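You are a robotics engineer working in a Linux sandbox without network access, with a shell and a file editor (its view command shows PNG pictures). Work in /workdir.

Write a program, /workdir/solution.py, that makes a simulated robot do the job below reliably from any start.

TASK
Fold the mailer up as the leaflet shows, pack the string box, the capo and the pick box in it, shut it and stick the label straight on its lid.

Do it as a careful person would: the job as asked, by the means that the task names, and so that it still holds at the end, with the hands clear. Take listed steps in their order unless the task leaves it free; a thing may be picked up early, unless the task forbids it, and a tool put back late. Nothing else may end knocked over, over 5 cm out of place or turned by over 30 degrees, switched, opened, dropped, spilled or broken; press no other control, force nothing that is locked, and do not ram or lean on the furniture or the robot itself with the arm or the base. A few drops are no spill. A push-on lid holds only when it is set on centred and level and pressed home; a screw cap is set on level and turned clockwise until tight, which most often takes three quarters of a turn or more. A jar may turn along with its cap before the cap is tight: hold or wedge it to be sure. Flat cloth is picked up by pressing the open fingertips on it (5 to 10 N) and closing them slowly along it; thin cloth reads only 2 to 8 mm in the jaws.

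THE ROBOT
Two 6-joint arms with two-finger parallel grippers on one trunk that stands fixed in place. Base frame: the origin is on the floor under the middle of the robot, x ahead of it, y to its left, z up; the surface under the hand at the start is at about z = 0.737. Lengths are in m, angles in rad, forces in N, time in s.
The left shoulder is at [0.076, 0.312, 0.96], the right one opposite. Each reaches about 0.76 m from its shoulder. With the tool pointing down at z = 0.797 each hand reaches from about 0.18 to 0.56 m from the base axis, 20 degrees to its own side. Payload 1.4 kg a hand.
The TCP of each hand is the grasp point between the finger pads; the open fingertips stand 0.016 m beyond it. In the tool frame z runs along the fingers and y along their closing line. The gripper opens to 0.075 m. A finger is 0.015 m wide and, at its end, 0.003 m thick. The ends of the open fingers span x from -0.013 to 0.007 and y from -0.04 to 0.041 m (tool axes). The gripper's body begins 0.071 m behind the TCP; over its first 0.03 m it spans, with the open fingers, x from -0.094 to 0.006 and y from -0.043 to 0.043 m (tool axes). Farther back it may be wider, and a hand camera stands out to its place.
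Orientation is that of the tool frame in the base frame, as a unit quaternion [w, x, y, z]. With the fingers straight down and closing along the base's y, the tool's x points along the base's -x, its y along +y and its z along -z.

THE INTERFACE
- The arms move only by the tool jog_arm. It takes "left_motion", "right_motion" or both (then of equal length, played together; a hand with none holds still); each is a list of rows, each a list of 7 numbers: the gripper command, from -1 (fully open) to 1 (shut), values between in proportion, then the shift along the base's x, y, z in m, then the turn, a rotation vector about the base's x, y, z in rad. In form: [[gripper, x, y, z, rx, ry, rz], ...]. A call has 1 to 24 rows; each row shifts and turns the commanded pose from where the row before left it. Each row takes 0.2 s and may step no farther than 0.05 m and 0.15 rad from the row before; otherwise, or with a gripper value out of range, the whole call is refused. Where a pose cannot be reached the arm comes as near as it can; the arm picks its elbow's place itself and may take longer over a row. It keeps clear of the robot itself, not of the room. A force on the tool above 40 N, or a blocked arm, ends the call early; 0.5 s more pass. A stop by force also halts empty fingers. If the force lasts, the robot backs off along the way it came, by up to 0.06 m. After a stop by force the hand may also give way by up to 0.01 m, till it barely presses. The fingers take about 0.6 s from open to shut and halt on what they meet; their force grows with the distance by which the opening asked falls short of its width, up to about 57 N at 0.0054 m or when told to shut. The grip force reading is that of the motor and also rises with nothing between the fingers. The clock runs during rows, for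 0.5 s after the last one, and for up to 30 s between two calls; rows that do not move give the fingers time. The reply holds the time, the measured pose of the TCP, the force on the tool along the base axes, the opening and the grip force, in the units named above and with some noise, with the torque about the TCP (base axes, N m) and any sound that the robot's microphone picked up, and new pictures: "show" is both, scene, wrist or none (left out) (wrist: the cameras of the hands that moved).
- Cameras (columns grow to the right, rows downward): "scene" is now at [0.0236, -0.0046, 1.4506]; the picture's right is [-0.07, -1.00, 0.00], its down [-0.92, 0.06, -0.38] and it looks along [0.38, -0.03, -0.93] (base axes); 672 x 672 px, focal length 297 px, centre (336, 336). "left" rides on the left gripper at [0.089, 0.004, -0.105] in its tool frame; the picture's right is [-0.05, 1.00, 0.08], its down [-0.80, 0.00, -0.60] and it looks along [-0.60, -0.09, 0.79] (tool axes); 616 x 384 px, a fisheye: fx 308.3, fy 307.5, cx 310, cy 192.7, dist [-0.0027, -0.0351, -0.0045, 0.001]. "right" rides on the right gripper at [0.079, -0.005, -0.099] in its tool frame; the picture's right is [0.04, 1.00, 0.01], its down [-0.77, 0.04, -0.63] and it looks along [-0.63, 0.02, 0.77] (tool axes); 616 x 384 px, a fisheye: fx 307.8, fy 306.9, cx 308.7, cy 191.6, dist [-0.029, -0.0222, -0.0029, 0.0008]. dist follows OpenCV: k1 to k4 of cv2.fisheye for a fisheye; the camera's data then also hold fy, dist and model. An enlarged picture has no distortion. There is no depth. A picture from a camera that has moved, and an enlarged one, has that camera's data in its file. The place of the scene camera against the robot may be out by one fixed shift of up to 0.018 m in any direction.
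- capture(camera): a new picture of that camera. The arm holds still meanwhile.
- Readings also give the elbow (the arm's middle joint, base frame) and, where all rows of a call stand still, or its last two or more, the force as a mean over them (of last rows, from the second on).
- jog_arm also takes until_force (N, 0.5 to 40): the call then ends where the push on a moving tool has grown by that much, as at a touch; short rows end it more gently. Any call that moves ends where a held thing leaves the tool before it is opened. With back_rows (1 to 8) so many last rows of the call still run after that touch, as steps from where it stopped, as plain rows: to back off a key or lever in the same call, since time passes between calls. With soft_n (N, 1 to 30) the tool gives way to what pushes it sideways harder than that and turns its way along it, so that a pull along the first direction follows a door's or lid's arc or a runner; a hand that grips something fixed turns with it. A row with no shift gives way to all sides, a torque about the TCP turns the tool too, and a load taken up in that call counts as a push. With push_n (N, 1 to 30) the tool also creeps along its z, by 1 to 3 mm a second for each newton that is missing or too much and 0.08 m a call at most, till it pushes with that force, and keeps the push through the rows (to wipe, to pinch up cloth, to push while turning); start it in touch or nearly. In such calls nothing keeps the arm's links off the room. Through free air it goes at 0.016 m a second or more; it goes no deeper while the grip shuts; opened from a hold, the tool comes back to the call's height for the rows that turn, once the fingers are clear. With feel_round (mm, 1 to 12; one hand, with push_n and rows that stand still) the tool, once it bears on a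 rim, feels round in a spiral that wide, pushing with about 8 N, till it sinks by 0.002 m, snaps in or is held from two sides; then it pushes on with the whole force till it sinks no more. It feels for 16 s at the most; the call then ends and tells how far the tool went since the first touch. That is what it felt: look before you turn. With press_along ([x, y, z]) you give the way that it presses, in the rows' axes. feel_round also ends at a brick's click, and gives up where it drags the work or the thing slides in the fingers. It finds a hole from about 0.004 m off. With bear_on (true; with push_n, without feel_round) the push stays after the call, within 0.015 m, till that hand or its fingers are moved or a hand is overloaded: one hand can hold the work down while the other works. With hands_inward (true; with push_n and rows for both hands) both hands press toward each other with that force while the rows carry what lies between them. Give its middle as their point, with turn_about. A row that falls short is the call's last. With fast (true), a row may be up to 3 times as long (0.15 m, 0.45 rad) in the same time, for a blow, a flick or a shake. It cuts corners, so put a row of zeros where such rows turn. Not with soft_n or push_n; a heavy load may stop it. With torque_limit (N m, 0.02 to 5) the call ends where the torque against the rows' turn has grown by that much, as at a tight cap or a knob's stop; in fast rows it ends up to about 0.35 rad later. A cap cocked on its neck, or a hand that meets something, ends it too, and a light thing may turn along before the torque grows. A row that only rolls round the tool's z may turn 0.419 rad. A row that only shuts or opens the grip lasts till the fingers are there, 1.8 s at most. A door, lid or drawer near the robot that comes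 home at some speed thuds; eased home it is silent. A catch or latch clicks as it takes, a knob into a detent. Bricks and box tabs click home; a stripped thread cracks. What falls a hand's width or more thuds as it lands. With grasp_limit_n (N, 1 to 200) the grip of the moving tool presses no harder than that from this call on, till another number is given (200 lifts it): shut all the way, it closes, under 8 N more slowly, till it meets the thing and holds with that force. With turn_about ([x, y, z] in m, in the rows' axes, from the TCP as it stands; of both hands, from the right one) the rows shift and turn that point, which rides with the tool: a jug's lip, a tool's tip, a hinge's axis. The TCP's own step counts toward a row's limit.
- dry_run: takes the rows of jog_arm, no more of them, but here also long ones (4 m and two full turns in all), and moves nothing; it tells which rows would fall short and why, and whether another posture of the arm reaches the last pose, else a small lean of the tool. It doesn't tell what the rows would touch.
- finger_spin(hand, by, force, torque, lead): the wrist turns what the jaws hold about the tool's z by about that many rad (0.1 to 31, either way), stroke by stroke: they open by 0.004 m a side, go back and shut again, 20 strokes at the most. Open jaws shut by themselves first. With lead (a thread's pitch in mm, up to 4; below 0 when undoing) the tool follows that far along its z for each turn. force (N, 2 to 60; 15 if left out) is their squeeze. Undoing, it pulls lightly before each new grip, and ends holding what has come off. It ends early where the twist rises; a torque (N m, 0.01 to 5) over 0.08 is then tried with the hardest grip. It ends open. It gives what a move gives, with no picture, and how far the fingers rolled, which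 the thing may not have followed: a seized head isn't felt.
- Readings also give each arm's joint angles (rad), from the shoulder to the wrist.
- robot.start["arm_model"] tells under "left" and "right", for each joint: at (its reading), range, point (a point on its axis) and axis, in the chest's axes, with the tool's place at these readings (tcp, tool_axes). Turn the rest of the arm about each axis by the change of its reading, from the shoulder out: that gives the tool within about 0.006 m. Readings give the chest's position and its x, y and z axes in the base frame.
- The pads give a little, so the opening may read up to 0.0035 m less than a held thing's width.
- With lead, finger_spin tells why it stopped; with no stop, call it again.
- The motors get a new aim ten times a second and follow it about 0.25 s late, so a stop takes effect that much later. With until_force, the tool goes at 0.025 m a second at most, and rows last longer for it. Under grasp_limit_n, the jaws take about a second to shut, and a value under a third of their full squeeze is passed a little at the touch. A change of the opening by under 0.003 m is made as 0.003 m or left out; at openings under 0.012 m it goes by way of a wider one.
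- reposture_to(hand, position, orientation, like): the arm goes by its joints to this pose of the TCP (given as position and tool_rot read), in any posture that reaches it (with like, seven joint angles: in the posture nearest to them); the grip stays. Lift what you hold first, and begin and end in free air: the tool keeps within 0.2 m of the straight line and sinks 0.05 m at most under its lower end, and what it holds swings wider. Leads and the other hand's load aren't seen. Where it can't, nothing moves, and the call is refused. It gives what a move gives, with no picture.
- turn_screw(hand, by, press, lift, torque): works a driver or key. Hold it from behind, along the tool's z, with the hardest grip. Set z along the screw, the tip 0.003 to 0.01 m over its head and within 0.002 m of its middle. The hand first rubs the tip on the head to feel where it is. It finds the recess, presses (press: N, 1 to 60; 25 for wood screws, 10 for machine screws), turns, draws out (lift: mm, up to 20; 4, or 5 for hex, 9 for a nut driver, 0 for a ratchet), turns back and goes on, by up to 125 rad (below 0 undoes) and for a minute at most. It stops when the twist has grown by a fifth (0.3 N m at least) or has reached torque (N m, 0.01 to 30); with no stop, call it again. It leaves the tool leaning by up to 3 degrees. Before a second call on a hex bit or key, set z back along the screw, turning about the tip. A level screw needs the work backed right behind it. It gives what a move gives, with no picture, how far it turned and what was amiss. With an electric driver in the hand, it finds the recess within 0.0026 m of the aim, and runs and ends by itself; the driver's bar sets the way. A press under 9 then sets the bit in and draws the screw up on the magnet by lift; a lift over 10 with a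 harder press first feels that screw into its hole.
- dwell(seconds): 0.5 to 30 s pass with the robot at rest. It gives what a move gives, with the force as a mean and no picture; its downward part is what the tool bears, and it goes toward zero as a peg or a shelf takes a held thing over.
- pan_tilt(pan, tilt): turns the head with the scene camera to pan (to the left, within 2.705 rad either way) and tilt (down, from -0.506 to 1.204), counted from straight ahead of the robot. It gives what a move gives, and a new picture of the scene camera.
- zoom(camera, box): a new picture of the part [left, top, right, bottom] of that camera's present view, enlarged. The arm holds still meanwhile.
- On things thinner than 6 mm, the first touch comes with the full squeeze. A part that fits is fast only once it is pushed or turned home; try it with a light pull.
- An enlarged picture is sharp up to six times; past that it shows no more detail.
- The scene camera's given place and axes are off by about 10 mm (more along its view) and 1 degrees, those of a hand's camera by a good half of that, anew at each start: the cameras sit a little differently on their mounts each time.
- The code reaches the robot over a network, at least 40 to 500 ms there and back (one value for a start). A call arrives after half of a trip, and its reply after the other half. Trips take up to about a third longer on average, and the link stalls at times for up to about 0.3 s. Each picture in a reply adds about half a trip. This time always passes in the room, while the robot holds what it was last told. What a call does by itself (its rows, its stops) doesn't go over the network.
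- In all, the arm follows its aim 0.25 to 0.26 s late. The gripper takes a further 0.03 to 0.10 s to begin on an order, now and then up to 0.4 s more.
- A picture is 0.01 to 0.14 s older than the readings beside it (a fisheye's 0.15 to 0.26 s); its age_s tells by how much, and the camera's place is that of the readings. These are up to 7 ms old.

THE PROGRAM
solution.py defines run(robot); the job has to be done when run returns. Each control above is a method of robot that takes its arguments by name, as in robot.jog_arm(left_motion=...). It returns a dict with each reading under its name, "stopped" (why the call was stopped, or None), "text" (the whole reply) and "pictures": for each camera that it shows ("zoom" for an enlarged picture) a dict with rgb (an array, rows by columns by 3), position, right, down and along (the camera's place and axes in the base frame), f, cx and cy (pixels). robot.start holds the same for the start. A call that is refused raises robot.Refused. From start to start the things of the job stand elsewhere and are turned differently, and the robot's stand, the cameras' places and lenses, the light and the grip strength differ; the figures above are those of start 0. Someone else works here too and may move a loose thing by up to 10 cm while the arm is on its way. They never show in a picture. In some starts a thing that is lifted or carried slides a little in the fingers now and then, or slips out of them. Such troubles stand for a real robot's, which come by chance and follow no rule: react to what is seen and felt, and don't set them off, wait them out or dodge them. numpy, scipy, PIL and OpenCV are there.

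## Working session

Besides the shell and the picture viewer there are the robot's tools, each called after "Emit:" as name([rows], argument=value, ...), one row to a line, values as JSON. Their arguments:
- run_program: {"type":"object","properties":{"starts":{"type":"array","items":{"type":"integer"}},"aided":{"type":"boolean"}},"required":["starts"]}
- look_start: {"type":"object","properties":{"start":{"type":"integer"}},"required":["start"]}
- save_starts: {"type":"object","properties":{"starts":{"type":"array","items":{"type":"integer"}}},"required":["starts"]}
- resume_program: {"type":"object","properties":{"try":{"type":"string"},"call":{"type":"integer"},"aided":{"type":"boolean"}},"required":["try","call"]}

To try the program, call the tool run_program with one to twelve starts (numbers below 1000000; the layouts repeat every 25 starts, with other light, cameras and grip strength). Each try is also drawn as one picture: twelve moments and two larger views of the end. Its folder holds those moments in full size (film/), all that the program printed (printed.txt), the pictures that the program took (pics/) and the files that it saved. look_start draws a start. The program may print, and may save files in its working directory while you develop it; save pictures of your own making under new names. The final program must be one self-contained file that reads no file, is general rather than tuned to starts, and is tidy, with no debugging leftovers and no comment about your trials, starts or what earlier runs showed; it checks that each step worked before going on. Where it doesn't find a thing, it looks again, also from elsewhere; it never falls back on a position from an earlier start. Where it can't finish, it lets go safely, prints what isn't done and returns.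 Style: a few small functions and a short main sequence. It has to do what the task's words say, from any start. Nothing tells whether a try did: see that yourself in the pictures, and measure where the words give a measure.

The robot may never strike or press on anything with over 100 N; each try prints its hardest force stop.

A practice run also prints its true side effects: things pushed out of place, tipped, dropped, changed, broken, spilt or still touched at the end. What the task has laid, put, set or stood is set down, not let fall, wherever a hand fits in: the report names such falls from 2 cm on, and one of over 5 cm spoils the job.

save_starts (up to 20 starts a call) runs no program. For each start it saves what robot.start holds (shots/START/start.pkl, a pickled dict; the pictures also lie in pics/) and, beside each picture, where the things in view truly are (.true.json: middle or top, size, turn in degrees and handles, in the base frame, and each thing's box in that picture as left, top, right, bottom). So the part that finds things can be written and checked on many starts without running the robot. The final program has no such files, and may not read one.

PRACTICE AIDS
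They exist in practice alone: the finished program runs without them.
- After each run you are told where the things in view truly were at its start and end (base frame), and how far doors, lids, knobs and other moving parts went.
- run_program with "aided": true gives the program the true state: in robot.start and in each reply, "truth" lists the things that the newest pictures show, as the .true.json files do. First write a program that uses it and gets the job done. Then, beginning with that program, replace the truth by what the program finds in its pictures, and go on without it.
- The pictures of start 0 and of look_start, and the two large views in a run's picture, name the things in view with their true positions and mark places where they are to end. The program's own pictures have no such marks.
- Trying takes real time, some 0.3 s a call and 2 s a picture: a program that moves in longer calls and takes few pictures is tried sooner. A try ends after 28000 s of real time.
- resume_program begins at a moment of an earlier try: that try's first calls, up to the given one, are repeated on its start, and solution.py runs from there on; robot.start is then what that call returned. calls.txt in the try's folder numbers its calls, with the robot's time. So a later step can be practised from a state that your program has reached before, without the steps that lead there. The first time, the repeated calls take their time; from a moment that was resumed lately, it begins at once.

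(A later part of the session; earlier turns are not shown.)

Emit:
run_program(starts=[156,162,163,164,165,166,167,168,169,170,171,172], aided=true)

```text
start 156: the program ran to its end; ended at 1207 s after 467 calls; force stops 0; side effects: none; picture: runs/135_start156/film.png
truly, at the start (base frame, m): mailer middle [0.473, -0.112, 0.744], turned -131.0 degrees; string box middle [0.538, 0.256, 0.757], turned -104.0 degrees; mailer inside top [0.476, -0.115, 0.746], turned -131.0 degrees; capo middle [0.616, 0.242, 0.759], turned -100.0 degrees; pick box middle [0.702, 0.229, 0.758], turned 150.0 degrees; label middle [0.473, -0.443, 0.818], turned -97.0 degrees; mailer right front ear middle [0.327, -0.146, 0.744], turned to -0.0 degrees (shut 90.0, open 0.0); mailer right outer wall middle [0.39, -0.207, 0.744], turned to 0.0 degrees (shut 90.0, open 0.0); mailer right wall top middle [0.37, -0.23, 0.744], turned to 0.0 degrees (shut 90.0, open 0.0); mailer right inner wall middle [0.35, -0.253, 0.744], turned to 0.0 degrees (shut 90.0, open 0.0); mailer front wall middle [0.407, -0.054, 0.744], turned to 0.0 degrees (shut 90.0, open 0.0); white player clock key middle [0.32, 0.688, 0.79], slid to -0.0 (shut 0.0, open 0.003); clock reset key middle [0.373, 0.671, 0.787], slid to -0.0 (shut 0.0, open 0.003); black player clock key middle [0.426, 0.654, 0.79], slid to -0.0 (shut 0.0, open 0.003); chess clock middle [0.373, 0.671, 0.756], turned 162.0 degrees; mailer right back ear middle [0.459, -0.262, 0.744], turned to 0.0 degrees (shut 90.0, open 0.0)
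truly, at the end (base frame, m): mailer middle [0.409, -0.148, 0.744], turned -82.0 degrees; string box middle [0.538, 0.256, 0.757], turned -104.0 degrees; mailer inside top [0.413, -0.148, 0.746], turned -82.0 degrees; capo middle [0.616, 0.242, 0.759], turned -100.0 degrees; pick box middle [0.702, 0.229, 0.758], turned 150.0 degrees; label middle [0.473, -0.443, 0.818], turned -97.0 degrees; empty can middle [0.051, -0.696, 0.962], turned 170.0 degrees; white player clock key middle [0.32, 0.688, 0.79], slid to -0.0 (shut 0.0, open 0.003); clock reset key middle [0.373, 0.671, 0.787], slid to -0.0 (shut 0.0, open 0.003); empty can middle [-0.032, -0.681, 0.962], turned 170.0 degrees; chess clock middle [0.373, 0.671, 0.756], turned 162.0 degrees; black player clock key middle [0.426, 0.654, 0.79], slid to -0.0 (shut 0.0, open 0.003); mailer right inner wall middle [0.436, -0.333, 0.745], turned to 0.1 degrees (shut 90.0, open 0.0); mailer right front ear middle [0.387, -0.244, 0.771], turned to 95.9 degrees (shut 90.0, open 0.0); label feeder middle [0.511, -0.447, 0.78], turned -97.0 degrees; mailer right wall top middle [0.432, -0.303, 0.744], turned to 0.2 degrees (shut 90.0, open 0.0)
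truly, parts that move: mailer right front ear turns from 90 (shut) to 0 (open) degrees: -0 at the start, -29.9 to 169.6 on the way, 95.9 at the end; mailer right outer wall turns from 90 (shut) to 0 (open) degrees: 0 at the start, 0 to 2.2 on the way, -0 at the end; mailer right wall top turns from 90 (shut) to 0 (open) degrees: 0 at the start, -0.3 to 0.3 on the way, 0.2 at the end; mailer right inner wall turns from 90 (shut) to 0 (open) degrees: 0 at the start, -0.1 to 0.3 on the way, 0.1 at the end; mailer front wall turns from 90 (shut) to 0 (open) degrees: 0 at the start, 0 to 147.2 on the way, 90.9 at the end; white player clock key slides from 0 (shut) to 3 (open) mm: -0 at the start, -0 to -0 on the way, -0 at the end; clock reset key slides from 0 (shut) to 3 (open) mm: -0 at the start, -0 to -0 on the way, -0 at the end; black player clock key slides from 0 (shut) to 3 (open) mm: -0 at the start, -0 to -0 on the way, -0 at the end

start 162: the program ran to its end; ended at 1691 s after 812 calls; force stops 1, the hardest at 40 N; side effects: none; picture: runs/135_start162/film.png
truly, at the start (base frame, m): mailer middle [0.392, 0.035, 0.734], turned -69.0 degrees; string box middle [0.298, 0.412, 0.747], turned -89.0 degrees; mailer inside top [0.396, 0.037, 0.735], turned -69.0 degrees; capo middle [0.389, 0.419, 0.748], turned -86.0 degrees; pick box middle [0.475, 0.437, 0.747], turned 68.0 degrees; label middle [0.481, -0.265, 0.807], turned -85.0 degrees; spares tray middle [0.389, 0.419, 0.737], turned -86.0 degrees; label feeder middle [0.518, -0.262, 0.77], turned -85.0 degrees; mailer left inner wall middle [0.326, 0.211, 0.734], turned to 0.0 degrees (shut 90.0, open 0.0); mailer left wall top middle [0.337, 0.182, 0.734], turned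 to 0.0 degrees (shut 90.0, open 0.0); mailer left outer wall middle [0.348, 0.153, 0.734], turned to 0.0 degrees (shut 90.0, open 0.0); mailer left back ear middle [0.431, 0.18, 0.734], turned to 0.0 degrees (shut 90.0, open 0.0); mailer left front ear middle [0.267, 0.119, 0.734], turned to -0.0 degrees (shut 90.0, open 0.0); sandwich press switch middle [0.622, -0.66, 0.92], turned to -7.0 degrees (shut -7.0, open 7.0); mailer left lid wing middle [0.521, 0.198, 0.734], turned to 0.0 degrees (shut 90.0, open 0.0); mailer right inner wall middle [0.458, -0.14, 0.734], turned to 0.0 degrees (shut 90.0, open 0.0)
truly, at the end (base frame, m): mailer middle [0.463, -0.004, 0.734], turned -67.0 degrees; mailer inside top [0.467, -0.003, 0.735], turned -67.0 degrees; label middle [0.476, -0.019, 0.788], turned -67.0 degrees; spares tray middle [0.389, 0.419, 0.737], turned -86.0 degrees; empty can middle [0.144, -0.669, 0.949], turned -173.0 degrees; label feeder middle [0.519, -0.262, 0.77], turned -85.0 degrees; mailer right front ear middle [0.468, -0.105, 0.76], turned to 89.5 degrees (shut 90.0, open 0.0); chess clock middle [0.017, 0.766, 0.746], turned -169.0 degrees; mailer right wall top middle [0.5, -0.092, 0.789], turned to 80.6 degrees (shut 90.0, open 0.0); mailer right outer wall middle [0.501, -0.095, 0.761], turned to 89.6 degrees (shut 90.0, open 0.0); mailer right inner wall middle [0.499, -0.088, 0.763], turned to 98.6 degrees (shut 90.0, open 0.0); mailer right lid wing middle [0.497, -0.084, 0.766], turned to 90.0 degrees (shut 90.0, open 0.0); mailer front wall middle [0.406, -0.028, 0.761], turned to 89.4 degrees (shut 90.0, open 0.0); mailer tuck flap middle [0.409, -0.027, 0.76], turned to 88.4 degrees (shut 90.0, open 0.0); sandwich press switch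 middle [0.622, -0.66, 0.92], turned to -7.0 degrees (shut -7.0, open 7.0)
truly, parts that move: mailer left inner wall turns from 90 (shut) to 0 (open) degrees: 0 at the start, -4.7 to 111.8 on the way, 86.8 at the end; mailer left wall top turns from 90 (shut) to 0 (open) degrees: 0 at the start, 0 to 157 on the way, 92.4 at the end; mailer left outer wall turns from 90 (shut) to 0 (open) degrees: 0 at the start, -3.3 to 90.5 on the way, 89.5 at the end; mailer left back ear turns from 90 (shut) to 0 (open) degrees: 0 at the start, -44.6 to 168.4 on the way, 89.5 at the end; mailer left front ear turns from 90 (shut) to 0 (open) degrees: -0 at the start, -69.4 to 167.4 on the way, 89.5 at the end; sandwich press switch turns from -7 (shut) to 7 (open) degrees: -7 at the start, -7 to -7 on the way, -7 at the end; mailer left lid wing turns from 90 (shut) to 0 (open) degrees: 0 at the start, -0.1 to 146.9 on the way, 88.8 at the end; mailer right inner wall turns from 90 (shut) to 0 (open) degrees: 0 at the start, -5.9 to 106.9 on the way, 98.6 at the end

start 163: the program ran to its end; ended at 1494 s after 739 calls; force stops 1, the hardest at 40 N; side effects: none; picture: runs/135_start163/film.png
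truly, at the start (base frame, m): mailer middle [0.399, 0.083, 0.751], turned -89.0 degrees; string box middle [0.335, 0.376, 0.764], turned -79.0 degrees; mailer inside top [0.403, 0.083, 0.753], turned -89.0 degrees; capo middle [0.419, 0.398, 0.765], turned -76.0 degrees; pick box middle [0.491, 0.401, 0.765], turned -145.0 degrees; label middle [0.572, -0.274, 0.825], turned -74.0 degrees; mailer right front ear middle [0.313, -0.04, 0.751], turned to -0.0 degrees (shut 90.0, open 0.0); mailer right outer wall middle [0.4, -0.043, 0.751], turned to 0.0 degrees (shut 90.0, open 0.0); mailer front wall middle [0.31, 0.082, 0.751], turned to 0.0 degrees (shut 90.0, open 0.0); mailer right wall top middle [0.401, -0.074, 0.751], turned to 0.0 degrees (shut 90.0, open 0.0); mailer right inner wall middle [0.401, -0.104, 0.751], turned to 0.0 degrees (shut 90.0, open 0.0); white player clock key middle [-0.005, 0.674, 0.799], slid to -0.0 (shut 0.0, open 0.003); clock reset key middle [0.029, 0.721, 0.797], slid to -0.0 (shut 0.0, open 0.003); black player clock key middle [0.064, 0.768, 0.799], slid to -0.0 (shut 0.0, open 0.003); chess clock middle [0.029, 0.721, 0.764], turned -126.0 degrees; mailer right back ear middle [0.488, -0.038, 0.751], turned to 0.0 degrees (shut 90.0, open 0.0)
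truly, at the end (base frame, m): mailer middle [0.412, 0.001, 0.751], turned -75.0 degrees; pick box middle [0.395, 0.051, 0.763], turned -165.0 degrees; label middle [0.417, -0.012, 0.806], turned -75.0 degrees; empty can middle [0.287, -0.679, 0.967], turned -166.0 degrees; empty can middle [0.205, -0.701, 0.967], turned -166.0 degrees; spares tray middle [0.419, 0.398, 0.755], turned -76.0 degrees
truly, parts that move: mailer right front ear turns from 90 (shut) to 0 (open) degrees: -0 at the start, -72.7 to 167.6 on the way, 89.5 at the end; mailer right outer wall turns from 90 (shut) to 0 (open) degrees: 0 at the start, 0 to 90.5 on the way, 89.5 at the end; mailer front wall turns from 90 (shut) to 0 (open) degrees: 0 at the start, 0 to 159.2 on the way, 89.2 at the end; mailer right wall top turns from 90 (shut) to 0 (open) degrees: 0 at the start, -0.2 to 157.1 on the way, 81.8 at the end; mailer right inner wall turns from 90 (shut) to 0 (open) degrees: 0 at the start, -6.1 to 105.1 on the way, 97.4 at the end; white player clock key slides from 0 (shut) to 3 (open) mm: -0 at the start, -0 to -0 on the way, -0 at the end; clock reset key slides from 0 (shut) to 3 (open) mm: -0 at the start, -0 to -0 on the way, -0 at the end; black player clock key slides from 0 (shut) to 3 (open) mm: -0 at the start, -0 to -0 on the way, -0 at the end

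start 164: the program ran to its end; ended at 1330 s after 732 calls; force stops 1, the hardest at 40 N; side effects: none; picture: runs/135_start164/film.png
truly, at the start (base frame, m): mailer middle [0.393, 0.112, 0.737], turned -103.0 degrees; string box middle [0.386, 0.468, 0.751], turned -85.0 degrees; mailer inside top [0.397, 0.111, 0.739], turned -103.0 degrees; capo middle [0.468, 0.479, 0.752], turned -82.0 degrees; pick box middle [0.541, 0.51, 0.751], turned 87.0 degrees; label middle [0.551, -0.199, 0.811], turned -84.0 degrees; mailer right front ear middle [0.28, 0.012, 0.737], turned to -0.0 degrees (shut 90.0, open 0.0); mailer front wall middle [0.306, 0.132, 0.737], turned to 0.0 degrees (shut 90.0, open 0.0); mailer right outer wall middle [0.365, -0.011, 0.737], turned to 0.0 degrees (shut 90.0, open 0.0); mailer right wall top middle [0.358, -0.041, 0.737], turned to 0.0 degrees (shut 90.0, open 0.0); mailer right inner wall middle [0.351, -0.071, 0.737], turned to 0.0 degrees (shut 90.0, open 0.0); mailer right back ear middle [0.451, -0.026, 0.737], turned to 0.0 degrees (shut 90.0, open 0.0); mailer left front ear middle [0.334, 0.25, 0.737], turned to -0.0 degrees (shut 90.0, open 0.0); mailer back wall middle [0.48, 0.092, 0.737], turned to -0.0 degrees (shut 90.0, open 0.0); black player clock key middle [0.089, 0.862, 0.779], slid to -0.0 (shut 0.0, open 0.003); clock reset key middle [0.04, 0.843, 0.777], slid to -0.0 (shut 0.0, open 0.003)
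truly, at the end (base frame, m): mailer middle [0.442, 0.094, 0.737], turned -81.0 degrees; string box middle [0.436, 0.078, 0.76], turned -159.0 degrees; mailer inside top [0.446, 0.095, 0.739], turned -81.0 degrees; capo middle [0.468, 0.479, 0.752], turned -82.0 degrees; pick box middle [0.439, 0.148, 0.749], turned 9.0 degrees; label middle [0.551, -0.199, 0.811], turned -84.0 degrees; empty can middle [0.197, -0.571, 0.95], turned -174.0 degrees; empty can middle [0.113, -0.58, 0.95], turned -174.0 degrees; spares tray middle [0.468, 0.479, 0.741], turned -82.0 degrees; label feeder middle [0.589, -0.195, 0.773], turned -84.0 degrees; mailer left wall top middle [0.428, 0.188, 0.792], turned to 91.8 degrees (shut 90.0, open 0.0); mailer left lid wing middle [0.488, 0.21, 0.854], turned to -0.0 degrees (shut 90.0, open 0.0); mailer left outer wall middle [0.427, 0.191, 0.765], turned to 89.5 degrees (shut 90.0, open 0.0); mailer left inner wall middle [0.428, 0.184, 0.765], turned to 87.6 degrees (shut 90.0, open 0.0); black player clock key middle [0.089, 0.862, 0.779], slid to -0.0 (shut 0.0, open 0.003); clock reset key middle [0.04, 0.843, 0.777], slid to -0.0 (shut 0.0, open 0.003)
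truly, parts that move: mailer right front ear turns from 90 (shut) to 0 (open) degrees: -0 at the start, -69.3 to 152 on the way, 89.5 at the end; mailer front wall turns from 90 (shut) to 0 (open) degrees: 0 at the start, 0 to 158 on the way, 89 at the end; mailer right outer wall turns from 90 (shut) to 0 (open) degrees: 0 at the start, 0 to 90.5 on the way, 89.5 at the end; mailer right wall top turns from 90 (shut) to 0 (open) degrees: 0 at the start, -0.2 to 156.6 on the way, 81.3 at the end; mailer right inner wall turns from 90 (shut) to 0 (open) degrees: 0 at the start, -2.5 to 104.6 on the way, 97.9 at the end; mailer right back ear turns from 90 (shut) to 0 (open) degrees: 0 at the start, -56.9 to 166.6 on the way, 89.5 at the end; mailer left front ear turns from 90 (shut) to 0 (open) degrees: -0 at the start, -69.3 to 166.8 on the way, 89.5 at the end; mailer back wall turns from 90 (shut) to 0 (open) degrees: -0 at the start, -0 to 157.2 on the way, 89 at the end

start 165: the program ran to its end; ended at 1592 s after 732 calls; force stops 1, the hardest at 40 N; side effects: none; picture: runs/135_start165/film.png
truly, at the start (base frame, m): mailer middle [0.476, 0.047, 0.749], turned -52.0 degrees; string box middle [0.39, 0.36, 0.762], turned -89.0 degrees; mailer inside top [0.479, 0.05, 0.75], turned -52.0 degrees; capo middle [0.474, 0.367, 0.764], turned -85.0 degrees; pick box middle [0.549, 0.385, 0.763], turned -111.0 degrees; label middle [0.551, -0.286, 0.822], turned -83.0 degrees; mailer left front ear middle [0.332, 0.088, 0.749], turned to -0.0 degrees (shut 90.0, open 0.0); mailer front wall middle [0.407, -0.008, 0.749], turned to 0.0 degrees (shut 90.0, open 0.0); black player clock key middle [0.167, 0.69, 0.794], slid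 to -0.0 (shut 0.0, open 0.003); clock reset key middle [0.117, 0.668, 0.792], slid to -0.0 (shut 0.0, open 0.003); mailer left outer wall middle [0.398, 0.146, 0.749], turned to 0.0 degrees (shut 90.0, open 0.0); white player clock key middle [0.066, 0.645, 0.794], slid to -0.0 (shut 0.0, open 0.003); mailer left wall top middle [0.379, 0.17, 0.749], turned to 0.0 degrees (shut 90.0, open 0.0); mailer left inner wall middle [0.36, 0.194, 0.749], turned to 0.0 degrees (shut 90.0, open 0.0); mailer right front ear middle [0.484, -0.103, 0.749], turned to -0.0 degrees (shut 90.0, open 0.0); chess clock middle [0.117, 0.668, 0.76], turned -156.0 degrees
truly, at the end (base frame, m): mailer middle [0.429, -0.001, 0.749], turned -74.0 degrees; mailer inside top [0.433, 0.0, 0.75], turned -74.0 degrees; label middle [0.435, -0.017, 0.804], turned -73.0 degrees; white player clock key middle [0.066, 0.645, 0.794], slid to -0.0 (shut 0.0, open 0.003); empty can middle [0.246, -0.718, 0.961], turned -171.0 degrees; chess clock middle [0.117, 0.668, 0.76], turned -156.0 degrees; empty can middle [0.162, -0.732, 0.961], turned -171.0 degrees; spares tray middle [0.474, 0.367, 0.753], turned -85.0 degrees; label feeder middle [0.588, -0.281, 0.785], turned -83.0 degrees; mailer right front ear middle [0.423, -0.102, 0.776], turned to 89.5 degrees (shut 90.0, open 0.0); mailer right wall top middle [0.456, -0.092, 0.805], turned to 82.2 degrees (shut 90.0, open 0.0); mailer right outer wall middle [0.457, -0.095, 0.777], turned to 89.5 degrees (shut 90.0, open 0.0); mailer right inner wall middle [0.455, -0.088, 0.778], turned to 97.0 degrees (shut 90.0, open 0.0); mailer right lid wing middle [0.453, -0.085, 0.781], turned to 88.9 degrees (shut 90.0, open 0.0)
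truly, parts that move: mailer left front ear turns from 90 (shut) to 0 (open) degrees: -0 at the start, -71.1 to 166.4 on the way, 89.7 at the end; mailer front wall turns from 90 (shut) to 0 (open) degrees: 0 at the start, 0 to 158.6 on the way, 89.3 at the end; black player clock key slides from 0 (shut) to 3 (open) mm: -0 at the start, -0 to -0 on the way, -0 at the end; clock reset key slides from 0 (shut) to 3 (open) mm: -0 at the start, -0 to -0 on the way, -0 at the end; mailer left outer wall turns from 90 (shut) to 0 (open) degrees: 0 at the start, -2.3 to 90.5 on the way, 89.5 at the end; white player clock key slides from 0 (shut) to 3 (open) mm: -0 at the start, -0 to -0 on the way, -0 at the end; mailer left wall top turns from 90 (shut) to 0 (open) degrees: 0 at the start, 0 to 157 on the way, 89.7 at the end; mailer left inner wall turns from 90 (shut) to 0 (open) degrees: 0 at the start, -4 to 110.9 on the way, 89.6 at the end

start 166: the program ran to its end; ended at 1692 s after 847 calls; force stops 0; side effects: none; picture: runs/135_start166/film.png
truly, at the start (base frame, m): mailer middle [0.458, -0.009, 0.751], turned -65.0 degrees; string box middle [0.412, 0.392, 0.766], turned -88.0 degrees; mailer inside top [0.461, -0.007, 0.753], turned -65.0 degrees; capo middle [0.495, 0.399, 0.766], turned -85.0 degrees; pick box middle [0.56, 0.431, 0.765], turned -104.0 degrees; label middle [0.554, -0.277, 0.825], turned -81.0 degrees; empty can middle [0.221, -0.644, 0.967], turned -173.0 degrees; empty can middle [0.136, -0.654, 0.967], turned -173.0 degrees; black player clock key middle [0.187, 0.74, 0.793], slid to -0.0 (shut 0.0, open 0.003); clock reset key middle [0.136, 0.75, 0.79], slid to -0.0 (shut 0.0, open 0.003);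 mailer right front ear middle [0.429, -0.156, 0.751], turned to -0.0 degrees (shut 90.0, open 0.0); chess clock middle [0.136, 0.75, 0.761], turned 168.0 degrees; white player clock key middle [0.085, 0.761, 0.793], slid to -0.0 (shut 0.0, open 0.003); label feeder middle [0.591, -0.271, 0.787], turned -81.0 degrees; mailer right inner wall middle [0.536, -0.179, 0.751], turned to 0.0 degrees (shut 90.0, open 0.0); mailer right wall top middle [0.523, -0.151, 0.751], turned to 0.0 degrees (shut 90.0, open 0.0)
truly, at the end (base frame, m): mailer middle [0.428, -0.002, 0.751], turned -75.0 degrees; mailer inside top [0.431, -0.001, 0.753], turned -75.0 degrees; label middle [0.436, -0.018, 0.806], turned -75.0 degrees; empty can middle [0.221, -0.644, 0.967], turned -173.0 degrees; empty can middle [0.136, -0.654, 0.967], turned -173.0 degrees; chess clock middle [0.136, 0.75, 0.761], turned 168.0 degrees; spares tray middle [0.495, 0.399, 0.755], turned -85.0 degrees; mailer right front ear middle [0.419, -0.103, 0.778], turned to 89.5 degrees (shut 90.0, open 0.0); label feeder middle [0.591, -0.271, 0.787], turned -81.0 degrees; mailer right wall top middle [0.453, -0.094, 0.807], turned to 82.7 degrees (shut 90.0, open 0.0); mailer right outer wall middle [0.453, -0.097, 0.779], turned to 89.5 degrees (shut 90.0, open 0.0); mailer right inner wall middle [0.452, -0.091, 0.78], turned to 96.5 degrees (shut 90.0, open 0.0); mailer right lid wing middle [0.45, -0.087, 0.784], turned to 88.9 degrees (shut 90.0, open 0.0)
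truly, parts that move: black player clock key slides from 0 (shut) to 3 (open) mm: -0 at the start, -0 to -0 on the way, -0 at the end; clock reset key slides from 0 (shut) to 3 (open) mm: -0 at the start, -0 to -0 on the way, -0 at the end; mailer right front ear turns from 90 (shut) to 0 (open) degrees: -0 at the start, -30.3 to 165.6 on the way, 89.5 at the end; white player clock key slides from 0 (shut) to 3 (open) mm: -0 at the start, -0 to -0 on the way, -0 at the end; mailer right inner wall turns from 90 (shut) to 0 (open) degrees: 0 at the start, -1.7 to 106.4 on the way, 96.5 at the end; mailer right wall top turns from 90 (shut) to 0 (open) degrees: 0 at the start, -0.2 to 155.3 on the way, 82.7 at the end; mailer left inner wall turns from 90 (shut) to 0 (open) degrees: 0 at the start, -1.6 to 111.4 on the way, 90.2 at the end; mailer left wall top turns from 90 (shut) to 0 (open) degrees: 0 at the start, 0 to 152.3 on the way, 89 at the end

start 167: the program ran to its end; ended at 2382 s after 1197 calls; force stops 0; side effects: none; picture: runs/135_start167/film.png
truly, at the start (base frame, m): mailer middle [0.357, -0.066, 0.733], turned -92.0 degrees; string box middle [0.365, 0.272, 0.746], turned -84.0 degrees; mailer inside top [0.361, -0.066, 0.735], turned -92.0 degrees; capo middle [0.453, 0.286, 0.748], turned -81.0 degrees; pick box middle [0.543, 0.309, 0.746], turned -127.0 degrees; label middle [0.452, -0.309, 0.807], turned -91.0 degrees; mailer front wall middle [0.269, -0.063, 0.733], turned to 0.0 degrees (shut 90.0, open 0.0); mailer right outer wall middle [0.354, -0.192, 0.733], turned to 0.0 degrees (shut 90.0, open 0.0); mailer right front ear middle [0.266, -0.185, 0.733], turned to -0.0 degrees (shut 90.0, open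 0.0); mailer right wall top middle [0.353, -0.223, 0.733], turned to 0.0 degrees (shut 90.0, open 0.0); mailer back wall middle [0.446, -0.068, 0.733], turned to -0.0 degrees (shut 90.0, open 0.0); mailer right back ear middle [0.441, -0.19, 0.733], turned to 0.0 degrees (shut 90.0, open 0.0); mailer right inner wall middle [0.352, -0.253, 0.733], turned to 0.0 degrees (shut 90.0, open 0.0); mailer left inner wall middle [0.363, 0.121, 0.733], turned to 0.0 degrees (shut 90.0, open 0.0); mailer left outer wall middle [0.361, 0.06, 0.733], turned to 0.0 degrees (shut 90.0, open 0.0); mailer left front ear middle [0.273, 0.059, 0.733], turned to -0.0 degrees (shut 90.0, open 0.0)
truly, at the end (base frame, m): mailer middle [0.449, 0.0, 0.733], turned -75.0 degrees; mailer inside top [0.453, 0.001, 0.735], turned -75.0 degrees; label middle [0.459, -0.017, 0.788], turned -74.0 degrees; empty can middle [0.088, -0.676, 0.95], turned -179.0 degrees; label feeder middle [0.49, -0.31, 0.769], turned -91.0 degrees; empty can middle [0.003, -0.677, 0.95], turned -179.0 degrees; chess clock middle [0.134, 0.779, 0.746], turned -165.0 degrees; spares tray middle [0.453, 0.286, 0.737], turned -81.0 degrees; mailer right front ear middle [0.441, -0.101, 0.76], turned to 89.5 degrees (shut 90.0, open 0.0); mailer right wall top middle [0.474, -0.092, 0.789], turned to 82.5 degrees (shut 90.0, open 0.0); mailer right outer wall middle [0.475, -0.095, 0.761], turned to 89.5 degrees (shut 90.0, open 0.0); mailer right inner wall middle [0.473, -0.088, 0.762], turned to 96.7 degrees (shut 90.0, open 0.0); mailer right lid wing middle [0.472, -0.084, 0.766], turned to 88.9 degrees (shut 90.0, open 0.0)
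truly, parts that move: mailer front wall turns from 90 (shut) to 0 (open) degrees: 0 at the start, 0 to 147.8 on the way, 89.4 at the end; mailer right outer wall turns from 90 (shut) to 0 (open) degrees: 0 at the start, 0 to 90.5 on the way, 89.5 at the end; mailer right front ear turns from 90 (shut) to 0 (open) degrees: -0 at the start, -32 to 164.1 on the way, 89.5 at the end; mailer right wall top turns from 90 (shut) to 0 (open) degrees: 0 at the start, -0.1 to 151.6 on the way, 82.5 at the end; mailer back wall turns from 90 (shut) to 0 (open) degrees: -0 at the start, -0 to 149.2 on the way, 91.2 at the end; mailer right back ear turns from 90 (shut) to 0 (open) degrees: 0 at the start, -16.3 to 172 on the way, 89.6 at the end; mailer right inner wall turns from 90 (shut) to 0 (open) degrees: 0 at the start, -0.4 to 109.1 on the way, 96.7 at the end; mailer left inner wall turns from 90 (shut) to 0 (open) degrees: 0 at the start, -0.7 to 118.6 on the way, 91.8 at the end

start 168: the program ran to its end; ended at 1465 s after 771 calls; force stops 1, the hardest at 40 N; side effects: none; picture: runs/135_start168/film.png
truly, at the start (base frame, m): mailer middle [0.471, -0.063, 0.741], turned -65.0 degrees; string box middle [0.53, 0.293, 0.755], turned -105.0 degrees; mailer inside top [0.475, -0.062, 0.742], turned -65.0 degrees; capo middle [0.607, 0.278, 0.755], turned -101.0 degrees; pick box middle [0.68, 0.264, 0.755], turned -98.0 degrees; label middle [0.443, -0.354, 0.814], turned -101.0 degrees; clock reset key middle [0.416, 0.775, 0.787], slid to -0.0 (shut 0.0, open 0.003); black player clock key middle [0.469, 0.748, 0.79], slid to -0.0 (shut 0.0, open 0.003); white player clock key middle [0.363, 0.803, 0.79], slid to -0.0 (shut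 0.0, open 0.003); empty can middle [0.007, -0.605, 0.958], turned 166.0 degrees; label feeder middle [0.48, -0.361, 0.777], turned -101.0 degrees; chess clock middle [0.416, 0.775, 0.754], turned 153.0 degrees; sandwich press switch middle [0.456, -0.766, 0.927], turned to -7.0 degrees (shut -7.0, open 7.0); empty can middle [-0.076, -0.585, 0.958], turned 166.0 degrees; mailer right front ear middle [0.444, -0.211, 0.741], turned to -0.0 degrees (shut 90.0, open 0.0); mailer right inner wall middle [0.552, -0.232, 0.741], turned to 0.0 degrees (shut 90.0, open 0.0)
truly, at the end (base frame, m): mailer middle [0.411, 0.0, 0.741], turned -75.0 degrees; mailer inside top [0.414, 0.001, 0.742], turned -75.0 degrees; label middle [0.424, -0.017, 0.795], turned -75.0 degrees; empty can middle [0.007, -0.605, 0.958], turned 166.0 degrees; label feeder middle [0.48, -0.361, 0.777], turned -101.0 degrees; empty can middle [-0.076, -0.585, 0.958], turned 166.0 degrees; black player clock key middle [0.469, 0.748, 0.79], slid to -0.0 (shut 0.0, open 0.003); mailer right front ear middle [0.402, -0.101, 0.767], turned to 89.5 degrees (shut 90.0, open 0.0); chess clock middle [0.416, 0.775, 0.754], turned 153.0 degrees; mailer right wall top middle [0.435, -0.092, 0.796], turned to 82.1 degrees (shut 90.0, open 0.0); mailer right outer wall middle [0.436, -0.095, 0.768], turned to 89.5 degrees (shut 90.0, open 0.0); mailer right inner wall middle [0.434, -0.088, 0.769], turned to 97.1 degrees (shut 90.0, open 0.0); mailer right lid wing middle [0.433, -0.084, 0.773], turned to 88.9 degrees (shut 90.0, open 0.0)
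truly, parts that move: clock reset key slides from 0 (shut) to 3 (open) mm: -0 at the start, -0 to -0 on the way, -0 at the end; black player clock key slides from 0 (shut) to 3 (open) mm: -0 at the start, -0 to -0 on the way, -0 at the end; white player clock key slides from 0 (shut) to 3 (open) mm: -0 at the start, -0 to -0 on the way, -0 at the end; sandwich press switch turns from -7 (shut) to 7 (open) degrees: -7 at the start, -7 to -7 on the way, -7 at the end; mailer right front ear turns from 90 (shut) to 0 (open) degrees: -0 at the start, -71.5 to 170.8 on the way, 89.5 at the end; mailer right inner wall turns from 90 (shut) to 0 (open) degrees: 0 at the start, -5.5 to 109.8 on the way, 97.1 at the end; mailer left inner wall turns from 90 (shut) to 0 (open) degrees: 0 at the start, -1.6 to 111 on the way, 87.1 at the end; mailer front wall turns from 90 (shut) to 0 (open) degrees: 0 at the start, 0 to 158.8 on the way, 89.2 at the end

start 169: the program ran to its end; ended at 1579 s after 793 calls; force stops 0; side effects: none; picture: runs/135_start169/film.png
truly, at the start (base frame, m): mailer middle [0.423, 0.12, 0.751], turned -76.0 degrees; string box middle [0.355, 0.494, 0.765], turned -85.0 degrees; mailer inside top [0.427, 0.121, 0.753], turned -76.0 degrees; capo middle [0.436, 0.506, 0.765], turned -81.0 degrees; pick box middle [0.504, 0.537, 0.764], turned -59.0 degrees; label middle [0.516, -0.172, 0.825], turned -78.0 degrees; mailer left inner wall middle [0.378, 0.302, 0.751], turned to 0.0 degrees (shut 90.0, open 0.0); empty can middle [0.211, -0.562, 0.971], turned -171.0 degrees; mailer left wall top middle [0.385, 0.272, 0.751], turned to 0.0 degrees (shut 90.0, open 0.0); mailer left outer wall middle [0.393, 0.242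, 0.751], turned to 0.0 degrees (shut 90.0, open 0.0); mailer left front ear middle [0.309, 0.218, 0.751], turned to -0.0 degrees (shut 90.0, open 0.0); mailer left back ear middle [0.479, 0.259, 0.751], turned to 0.0 degrees (shut 90.0, open 0.0); spares tray middle [0.436, 0.506, 0.755], turned -81.0 degrees; mailer front wall middle [0.337, 0.099, 0.751], turned to 0.0 degrees (shut 90.0, open 0.0); mailer left lid wing middle [0.57, 0.266, 0.751], turned to 0.0 degrees (shut 90.0, open 0.0); label feeder middle [0.553, -0.164, 0.787], turned -78.0 degrees
truly, at the end (base frame, m): mailer middle [0.395, -0.219, 0.751], turned -74.0 degrees; mailer inside top [0.399, -0.218, 0.753], turned -74.0 degrees; label middle [0.402, -0.237, 0.806], turned -74.0 degrees; mailer right wall top middle [0.421, -0.31, 0.807], turned to 82.9 degrees (shut 90.0, open 0.0); mailer right front ear middle [0.388, -0.32, 0.778], turned to 89.5 degrees (shut 90.0, open 0.0); mailer front wall middle [0.335, -0.236, 0.778], turned to 89.3 degrees (shut 90.0, open 0.0); mailer tuck flap middle [0.338, -0.235, 0.777], turned to 88.5 degrees (shut 90.0, open 0.0); mailer right lid wing middle [0.419, -0.303, 0.784], turned to 88.9 degrees (shut 90.0, open 0.0); empty can middle [0.211, -0.562, 0.971], turned -171.0 degrees; mailer right inner wall middle [0.42, -0.307, 0.78], turned to 96.3 degrees (shut 90.0, open 0.0); mailer right outer wall middle [0.422, -0.313, 0.779], turned to 89.5 degrees (shut 90.0, open 0.0); mailer lid middle [0.395, -0.219, 0.804], turned to 91.1 degrees (shut 90.0, open 0.0); mailer left wall top middle [0.368, -0.127, 0.806], turned to 93.4 degrees (shut 90.0, open 0.0); mailer left front ear middle [0.335, -0.137, 0.778], turned to 89.5 degrees (shut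 90.0, open 0.0); mailer back wall middle [0.453, -0.202, 0.779], turned to 91.1 degrees (shut 90.0, open 0.0); mailer left lid wing middle [0.37, -0.135, 0.784], turned to 88.4 degrees (shut 90.0, open 0.0)
truly, parts that move: mailer left inner wall turns from 90 (shut) to 0 (open) degrees: 0 at the start, -5.1 to 108.6 on the way, 86.3 at the end; mailer left wall top turns from 90 (shut) to 0 (open) degrees: 0 at the start, 0 to 157.2 on the way, 93.4 at the end; mailer left outer wall turns from 90 (shut) to 0 (open) degrees: 0 at the start, -1.1 to 90.5 on the way, 89.5 at the end; mailer left front ear turns from 90 (shut) to 0 (open) degrees: -0 at the start, -71.1 to 165.2 on the way, 89.5 at the end; mailer left back ear turns from 90 (shut) to 0 (open) degrees: 0 at the start, -57 to 171 on the way, 89.6 at the end; mailer front wall turns from 90 (shut) to 0 (open) degrees: 0 at the start, 0 to 158.6 on the way, 89.3 at the end; mailer left lid wing turns from 90 (shut) to 0 (open) degrees: 0 at the start, 0 to 146.1 on the way, 88.4 at the end; mailer back wall turns from 90 (shut) to 0 (open) degrees: -0 at the start, -0 to 155.9 on the way, 91.1 at the end

start 170: the program ran to its end; ended at 1505 s after 811 calls; force stops 1, the hardest at 40 N; side effects: none; picture: runs/135_start170/film.png
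truly, at the start (base frame, m): mailer middle [0.49, 0.081, 0.744], turned -136.0 degrees; string box middle [0.479, 0.417, 0.757], turned -100.0 degrees; mailer inside top [0.493, 0.078, 0.745], turned -136.0 degrees; capo middle [0.57, 0.406, 0.759], turned -97.0 degrees; pick box middle [0.633, 0.38, 0.758], turned 87.0 degrees; label middle [0.498, -0.262, 0.817], turned -97.0 degrees; mailer right inner wall middle [0.357, -0.05, 0.744], turned to 0.0 degrees (shut 90.0, open 0.0); mailer right wall top middle [0.378, -0.029, 0.744], turned to 0.0 degrees (shut 90.0, open 0.0); mailer right front ear middle [0.342, 0.058, 0.744], turned to -0.0 degrees (shut 90.0, open 0.0); mailer right outer wall middle [0.4, -0.007, 0.744], turned to 0.0 degrees (shut 90.0, open 0.0); mailer right back ear middle [0.464, -0.067, 0.744], turned to 0.0 degrees (shut 90.0, open 0.0); mailer front wall middle [0.428, 0.144, 0.744], turned to 0.0 degrees (shut 90.0, open 0.0); mailer right lid wing middle [0.538, -0.122, 0.744], turned to 0.0 degrees (shut 90.0, open 0.0); mailer back wall middle [0.553, 0.017, 0.744], turned to -0.0 degrees (shut 90.0, open 0.0); clock reset key middle [0.23, 0.814, 0.782], slid to -0.0 (shut 0.0, open 0.003); white player clock key middle [0.179, 0.816, 0.784], slid to -0.0 (shut 0.0, open 0.003)
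truly, at the end (base frame, m): mailer middle [0.381, 0.009, 0.744], turned -79.0 degrees; pick box middle [0.375, 0.068, 0.756], turned 11.0 degrees; label middle [0.392, -0.007, 0.799], turned -79.0 degrees; empty can middle [0.093, -0.572, 0.963], turned 175.0 degrees; empty can middle [0.008, -0.565, 0.963], turned 175.0 degrees; label feeder middle [0.536, -0.267, 0.78], turned -97.0 degrees; mailer right front ear middle [0.365, -0.091, 0.77], turned to 89.5 degrees (shut 90.0, open 0.0); mailer right wall top middle [0.399, -0.085, 0.8], turned to 80.6 degrees (shut 90.0, open 0.0); mailer right outer wall middle [0.4, -0.088, 0.772], turned to 89.6 degrees (shut 90.0, open 0.0); mailer right inner wall middle [0.398, -0.081, 0.773], turned to 98.5 degrees (shut 90.0, open 0.0); mailer right lid wing middle [0.397, -0.077, 0.776], turned to 88.9 degrees (shut 90.0, open 0.0); chess clock middle [0.23, 0.814, 0.753], turned 177.0 degrees; spares tray middle [0.57, 0.406, 0.748], turned -97.0 degrees; mailer front wall middle [0.32, -0.003, 0.771], turned to 89.3 degrees (shut 90.0, open 0.0); mailer tuck flap middle [0.323, -0.002, 0.77], turned to 88.5 degrees (shut 90.0, open 0.0); mailer left wall top middle [0.362, 0.102, 0.799], turned to 91.2 degrees (shut 90.0, open 0.0)
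truly, parts that move: mailer right inner wall turns from 90 (shut) to 0 (open) degrees: 0 at the start, -2.2 to 104.5 on the way, 98.5 at the end; mailer right wall top turns from 90 (shut) to 0 (open) degrees: 0 at the start, -0.3 to 156.7 on the way, 80.6 at the end; mailer right front ear turns from 90 (shut) to 0 (open) degrees: -0 at the start, -49.3 to 166.8 on the way, 89.5 at the end; mailer right outer wall turns from 90 (shut) to 0 (open) degrees: 0 at the start, -0.2 to 90.5 on the way, 89.6 at the end; mailer right back ear turns from 90 (shut) to 0 (open) degrees: 0 at the start, -51.4 to 170.1 on the way, 89.6 at the end; mailer front wall turns from 90 (shut) to 0 (open) degrees: 0 at the start, 0 to 152.3 on the way, 89.3 at the end; mailer right lid wing turns from 90 (shut) to 0 (open) degrees: 0 at the start, 0 to 146.2 on the way, 88.9 at the end; mailer back wall turns from 90 (shut) to 0 (open) degrees: -0 at the start, -0 to 153.9 on the way, 91.2 at the end

start 171: the program ran to its end; ended at 1943 s after 844 calls; force stops 2, the hardest at 40 N; side effects: none; picture: runs/135_start171/film.png
truly, at the start (base frame, m): mailer middle [0.44, 0.008, 0.739], turned -47.0 degrees; string box middle [0.489, 0.391, 0.753], turned -101.0 degrees; mailer inside top [0.443, 0.011, 0.74], turned -47.0 degrees; capo middle [0.568, 0.38, 0.753], turned -98.0 degrees; pick box middle [0.64, 0.364, 0.753], turned -59.0 degrees; label middle [0.48, -0.263, 0.812], turned -100.0 degrees; black player clock key middle [0.288, 0.745, 0.782], slid to -0.0 (shut 0.0, open 0.003); clock reset key middle [0.237, 0.761, 0.779], slid to -0.0 (shut 0.0, open 0.003); label feeder middle [0.518, -0.27, 0.775], turned -100.0 degrees; white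 player clock key middle [0.186, 0.777, 0.782], slid to -0.0 (shut 0.0, open 0.003); chess clock middle [0.237, 0.761, 0.749], turned 163.0 degrees; mailer right front ear middle [0.459, -0.141, 0.739], turned to -0.0 degrees (shut 90.0, open 0.0); sandwich press switch middle [0.537, -0.707, 0.925], turned to -7.0 degrees (shut -7.0, open 7.0); mailer front wall middle [0.375, -0.052, 0.739], turned to 0.0 degrees (shut 90.0, open 0.0); spares tray middle [0.568, 0.38, 0.743], turned -98.0 degrees; mailer left inner wall middle [0.313, 0.145, 0.739], turned to 0.0 degrees (shut 90.0, open 0.0)
truly, at the end (base frame, m): mailer middle [0.431, -0.003, 0.739], turned -75.0 degrees; mailer inside top [0.435, -0.002, 0.74], turned -75.0 degrees; label middle [0.443, -0.019, 0.794], turned -75.0 degrees; empty can middle [0.07, -0.607, 0.957], turned 174.0 degrees; black player clock key middle [0.288, 0.745, 0.782], slid to -0.0 (shut 0.0, open 0.003); empty can middle [-0.014, -0.597, 0.957], turned 174.0 degrees; label feeder middle [0.518, -0.27, 0.775], turned -100.0 degrees; chess clock middle [0.237, 0.761, 0.749], turned 163.0 degrees; mailer right front ear middle [0.423, -0.104, 0.765], turned to 89.6 degrees (shut 90.0, open 0.0); mailer right wall top middle [0.457, -0.095, 0.794], turned to 84.7 degrees (shut 90.0, open 0.0); mailer right outer wall middle [0.457, -0.098, 0.767], turned to 89.5 degrees (shut 90.0, open 0.0); mailer right inner wall middle [0.456, -0.091, 0.767], turned to 94.5 degrees (shut 90.0, open 0.0); mailer right lid wing middle [0.454, -0.087, 0.771], turned to 88.9 degrees (shut 90.0, open 0.0); spares tray middle [0.569, 0.38, 0.743], turned -98.0 degrees
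truly, parts that move: black player clock key slides from 0 (shut) to 3 (open) mm: -0 at the start, -0 to -0 on the way, -0 at the end; clock reset key slides from 0 (shut) to 3 (open) mm: -0 at the start, -0 to -0 on the way, -0 at the end; white player clock key slides from 0 (shut) to 3 (open) mm: -0 at the start, -0 to -0 on the way, -0 at the end; mailer right front ear turns from 90 (shut) to 0 (open) degrees: -0 at the start, -29.9 to 171.7 on the way, 89.6 at the end; sandwich press switch turns from -7 (shut) to 7 (open) degrees: -7 at the start, -7 to -7 on the way, -7 at the end; mailer front wall turns from 90 (shut) to 0 (open) degrees: 0 at the start, 0 to 147.3 on the way, 89.3 at the end; mailer left inner wall turns from 90 (shut) to 0 (open) degrees: 0 at the start, -5.4 to 107.5 on the way, 90.3 at the end; mailer left wall top turns from 90 (shut) to 0 (open) degrees: 0 at the start, 0 to 157.3 on the way, 88.9 at the end

start 172: the program ran to its end; ended at 1634 s after 771 calls; force stops 1, the hardest at 40 N; side effects: none; picture: runs/135_start172/film.png
truly, at the start (base frame, m): mailer middle [0.359, 0.205, 0.744], turned -62.0 degrees; string box middle [0.552, 0.567, 0.757], turned -140.0 degrees; mailer inside top [0.362, 0.207, 0.745], turned -62.0 degrees; capo middle [0.531, 0.651, 0.759], turned -78.0 degrees; pick box middle [0.506, 0.736, 0.757], turned 38.0 degrees; label middle [0.559, -0.072, 0.817], turned -78.0 degrees; mailer right front ear middle [0.339, 0.056, 0.744], turned to -0.0 degrees (shut 90.0, open 0.0); mailer front wall middle [0.281, 0.163, 0.744], turned to 0.0 degrees (shut 90.0, open 0.0); mailer right outer wall middle [0.418, 0.094, 0.744], turned to 0.0 degrees (shut 90.0,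 open 0.0); mailer right wall top middle [0.433, 0.067, 0.744], turned to 0.0 degrees (shut 90.0, open 0.0); black player clock key middle [0.067, 0.853, 0.787], slid to -0.0 (shut 0.0, open 0.003); mailer right inner wall middle [0.447, 0.04, 0.744], turned to 0.0 degrees (shut 90.0, open 0.0); clock reset key middle [0.015, 0.865, 0.784], slid to -0.0 (shut 0.0, open 0.003); chess clock middle [0.015, 0.865, 0.754], turned 167.0 degrees; mailer right back ear middle [0.494, 0.139, 0.744], turned to 0.0 degrees (shut 90.0, open 0.0); mailer left front ear middle [0.224, 0.271, 0.744], turned to -0.0 degrees (shut 90.0, open 0.0)
truly, at the end (base frame, m): mailer middle [0.412, -0.099, 0.744], turned -76.0 degrees; string box middle [0.441, -0.148, 0.755], turned -163.0 degrees; capo middle [0.427, -0.098, 0.757], turned -162.0 degrees; pick box middle [0.405, -0.046, 0.755], turned 15.0 degrees; label middle [0.418, -0.116, 0.798], turned -76.0 degrees; empty can middle [0.285, -0.524, 0.961], turned -165.0 degrees; empty can middle [0.203, -0.546, 0.961], turned -165.0 degrees; mailer right front ear middle [0.402, -0.199, 0.77], turned to 89.5 degrees (shut 90.0, open 0.0); mailer right wall top middle [0.436, -0.191, 0.799], turned to 82.9 degrees (shut 90.0, open 0.0); mailer right outer wall middle [0.436, -0.194, 0.772], turned to 89.5 degrees (shut 90.0, open 0.0); mailer right lid wing middle [0.434, -0.184, 0.776], turned to 88.9 degrees (shut 90.0, open 0.0); mailer right inner wall middle [0.435, -0.188, 0.773], turned to 96.3 degrees (shut 90.0, open 0.0); mailer front wall middle [0.353, -0.114, 0.771], turned to 89.7 degrees (shut 90.0, open 0.0); mailer tuck flap middle [0.356, -0.113, 0.77], turned to 88.0 degrees (shut 90.0, open 0.0); mailer lid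 middle [0.413, -0.099, 0.797], turned to 91.5 degrees (shut 90.0, open 0.0); mailer back wall middle [0.472, -0.084, 0.772], turned to 90.7 degrees (shut 90.0, open 0.0)
truly, parts that move: mailer right front ear turns from 90 (shut) to 0 (open) degrees: -0 at the start, -18.4 to 169.5 on the way, 89.5 at the end; mailer front wall turns from 90 (shut) to 0 (open) degrees: 0 at the start, 0 to 142.8 on the way, 89.7 at the end; mailer right outer wall turns from 90 (shut) to 0 (open) degrees: 0 at the start, 0 to 90.5 on the way, 89.5 at the end; mailer right wall top turns from 90 (shut) to 0 (open) degrees: 0 at the start, -0.4 to 156.7 on the way, 82.9 at the end; black player clock key slides from 0 (shut) to 3 (open) mm: -0 at the start, -0 to -0 on the way, -0 at the end; mailer right inner wall turns from 90 (shut) to 0 (open) degrees: 0 at the start, -2.1 to 104.8 on the way, 96.3 at the end; clock reset key slides from 0 (shut) to 3 (open) mm: -0 at the start, -0 to -0 on the way, -0 at the end; mailer right back ear turns from 90 (shut) to 0 (open) degrees: 0 at the start, -60.8 to 159 on the way, 89.5 at the end
```

```bash
cd /workdir && cp old/final_134.py solution.py && wc -l solution.py && python3 dev/sum.py 135 2>&1 | tail -60
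```

```text
2364 solution.py
== 135_start156 FAILED folding the right back ear in: Trouble('folding the right back ear in does not  | moves 9 | squaring mailer up×2 right back ear in×4
    382 cost266; 382 cost132t; 386 right back ear in: an arm was held up on its way; 389 cost104t; 392 cost331; 392 cost142t; 396 right back ear in: an arm was held up on its way; 399 cost113t; 446 cost429; 446 cost197t; 453 cost154t; 456 cost374; 456 cost127t; 463 cost93t
== 135_start162 ok t=1669 real 3123 cpu 283 MB 280 | moves 9 | squaring mailer up×2 packing×5 right wing×2
    414 STOP; 424 cost47; 529 slip; 531 packing: fingers are empty; 568 slip; 569 packing: fingers are empty
== 135_start163 ok t=1472 real 3060 cpu 368 MB 307 | moves 7 | packing×3
    373 cost46; 425 STOP; 660 slip
== 135_start164 FAILED packing the string box, the capo and the pick box: Trouble('packing does not wo | moves 5 | packing×12
    439 STOP; 449 cost54; 498 slip; 553 slip; 556 packing: fingers are empty; 601 packing: no hand reaches what is left; 614 packing: no hand reaches what is left
== 135_start165 ok t=1570 real 3111 cpu 341 MB 301 | moves 5 | left front ear in×2 packing×3 left wing×2
    404 STOP; 476 topR=82~99; 649 slip
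== 135_start166 ok t=1669 real 2907 cpu 172 MB 281 | moves 6 | back×4 squaring mailer up×2 packing×3 shutting lid×3
    681 slip; 693 shutting lid: lid catches on its way down; 700 err [-18   0   1]; 727 slip; 737 shutting lid: lid catches on its way down
== 135_start167 ok t=2360 real 4186 cpu 465 MB 338 | moves 23 | squaring mailer up×2 front×3 packing×3 shutting lid×6 sticking label on×4
    720 slip; 893 slip; 919 shutting lid: lid catches on its way down; 984 sticking label on: lid has come up; 1054 sticking label on: lid has come up
== 135_start168 ok t=1444 real 2749 cpu 281 MB 297 | moves 9 | squaring mailer up×2 packing×3
    416 STOP; 485 slip; 685 slip
== 135_start169 ok t=1556 real 3046 cpu 302 MB 314 | moves 11 | squaring mailer up×2 packing×3
    688 slip; 706 wingL=88~66
== 135_start170 ok t=1484 real 2843 cpu 246 MB 335 | moves 8 | squaring mailer up×2 back×5 packing×3
    524 STOP; 534 cost46; 744 slip
== 135_start171 ok t=1920 real 3667 cpu 454 MB 336 | moves 10 | squaring mailer up×3 front×4 left side×3 packing×5
    173 STOP; 173 front : an arm was held up on its way; 202 STOP; 202 front : an arm was held up on its way; 372 cost49t; 403 cost60; 429 left side : fingers close on nothing; 582 packing: it is not seen where it was; 620 slip; 621 packing: fingers are empty; 765 slip
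== 135_start172 ok t=1612 real 3062 cpu 272 MB 421 | moves 9 | front×3 squaring mailer up×2 packing×3
    211 STOP; 211 front : an arm was held up on its way; 392 cost52; 439 slip; 682 slip
```

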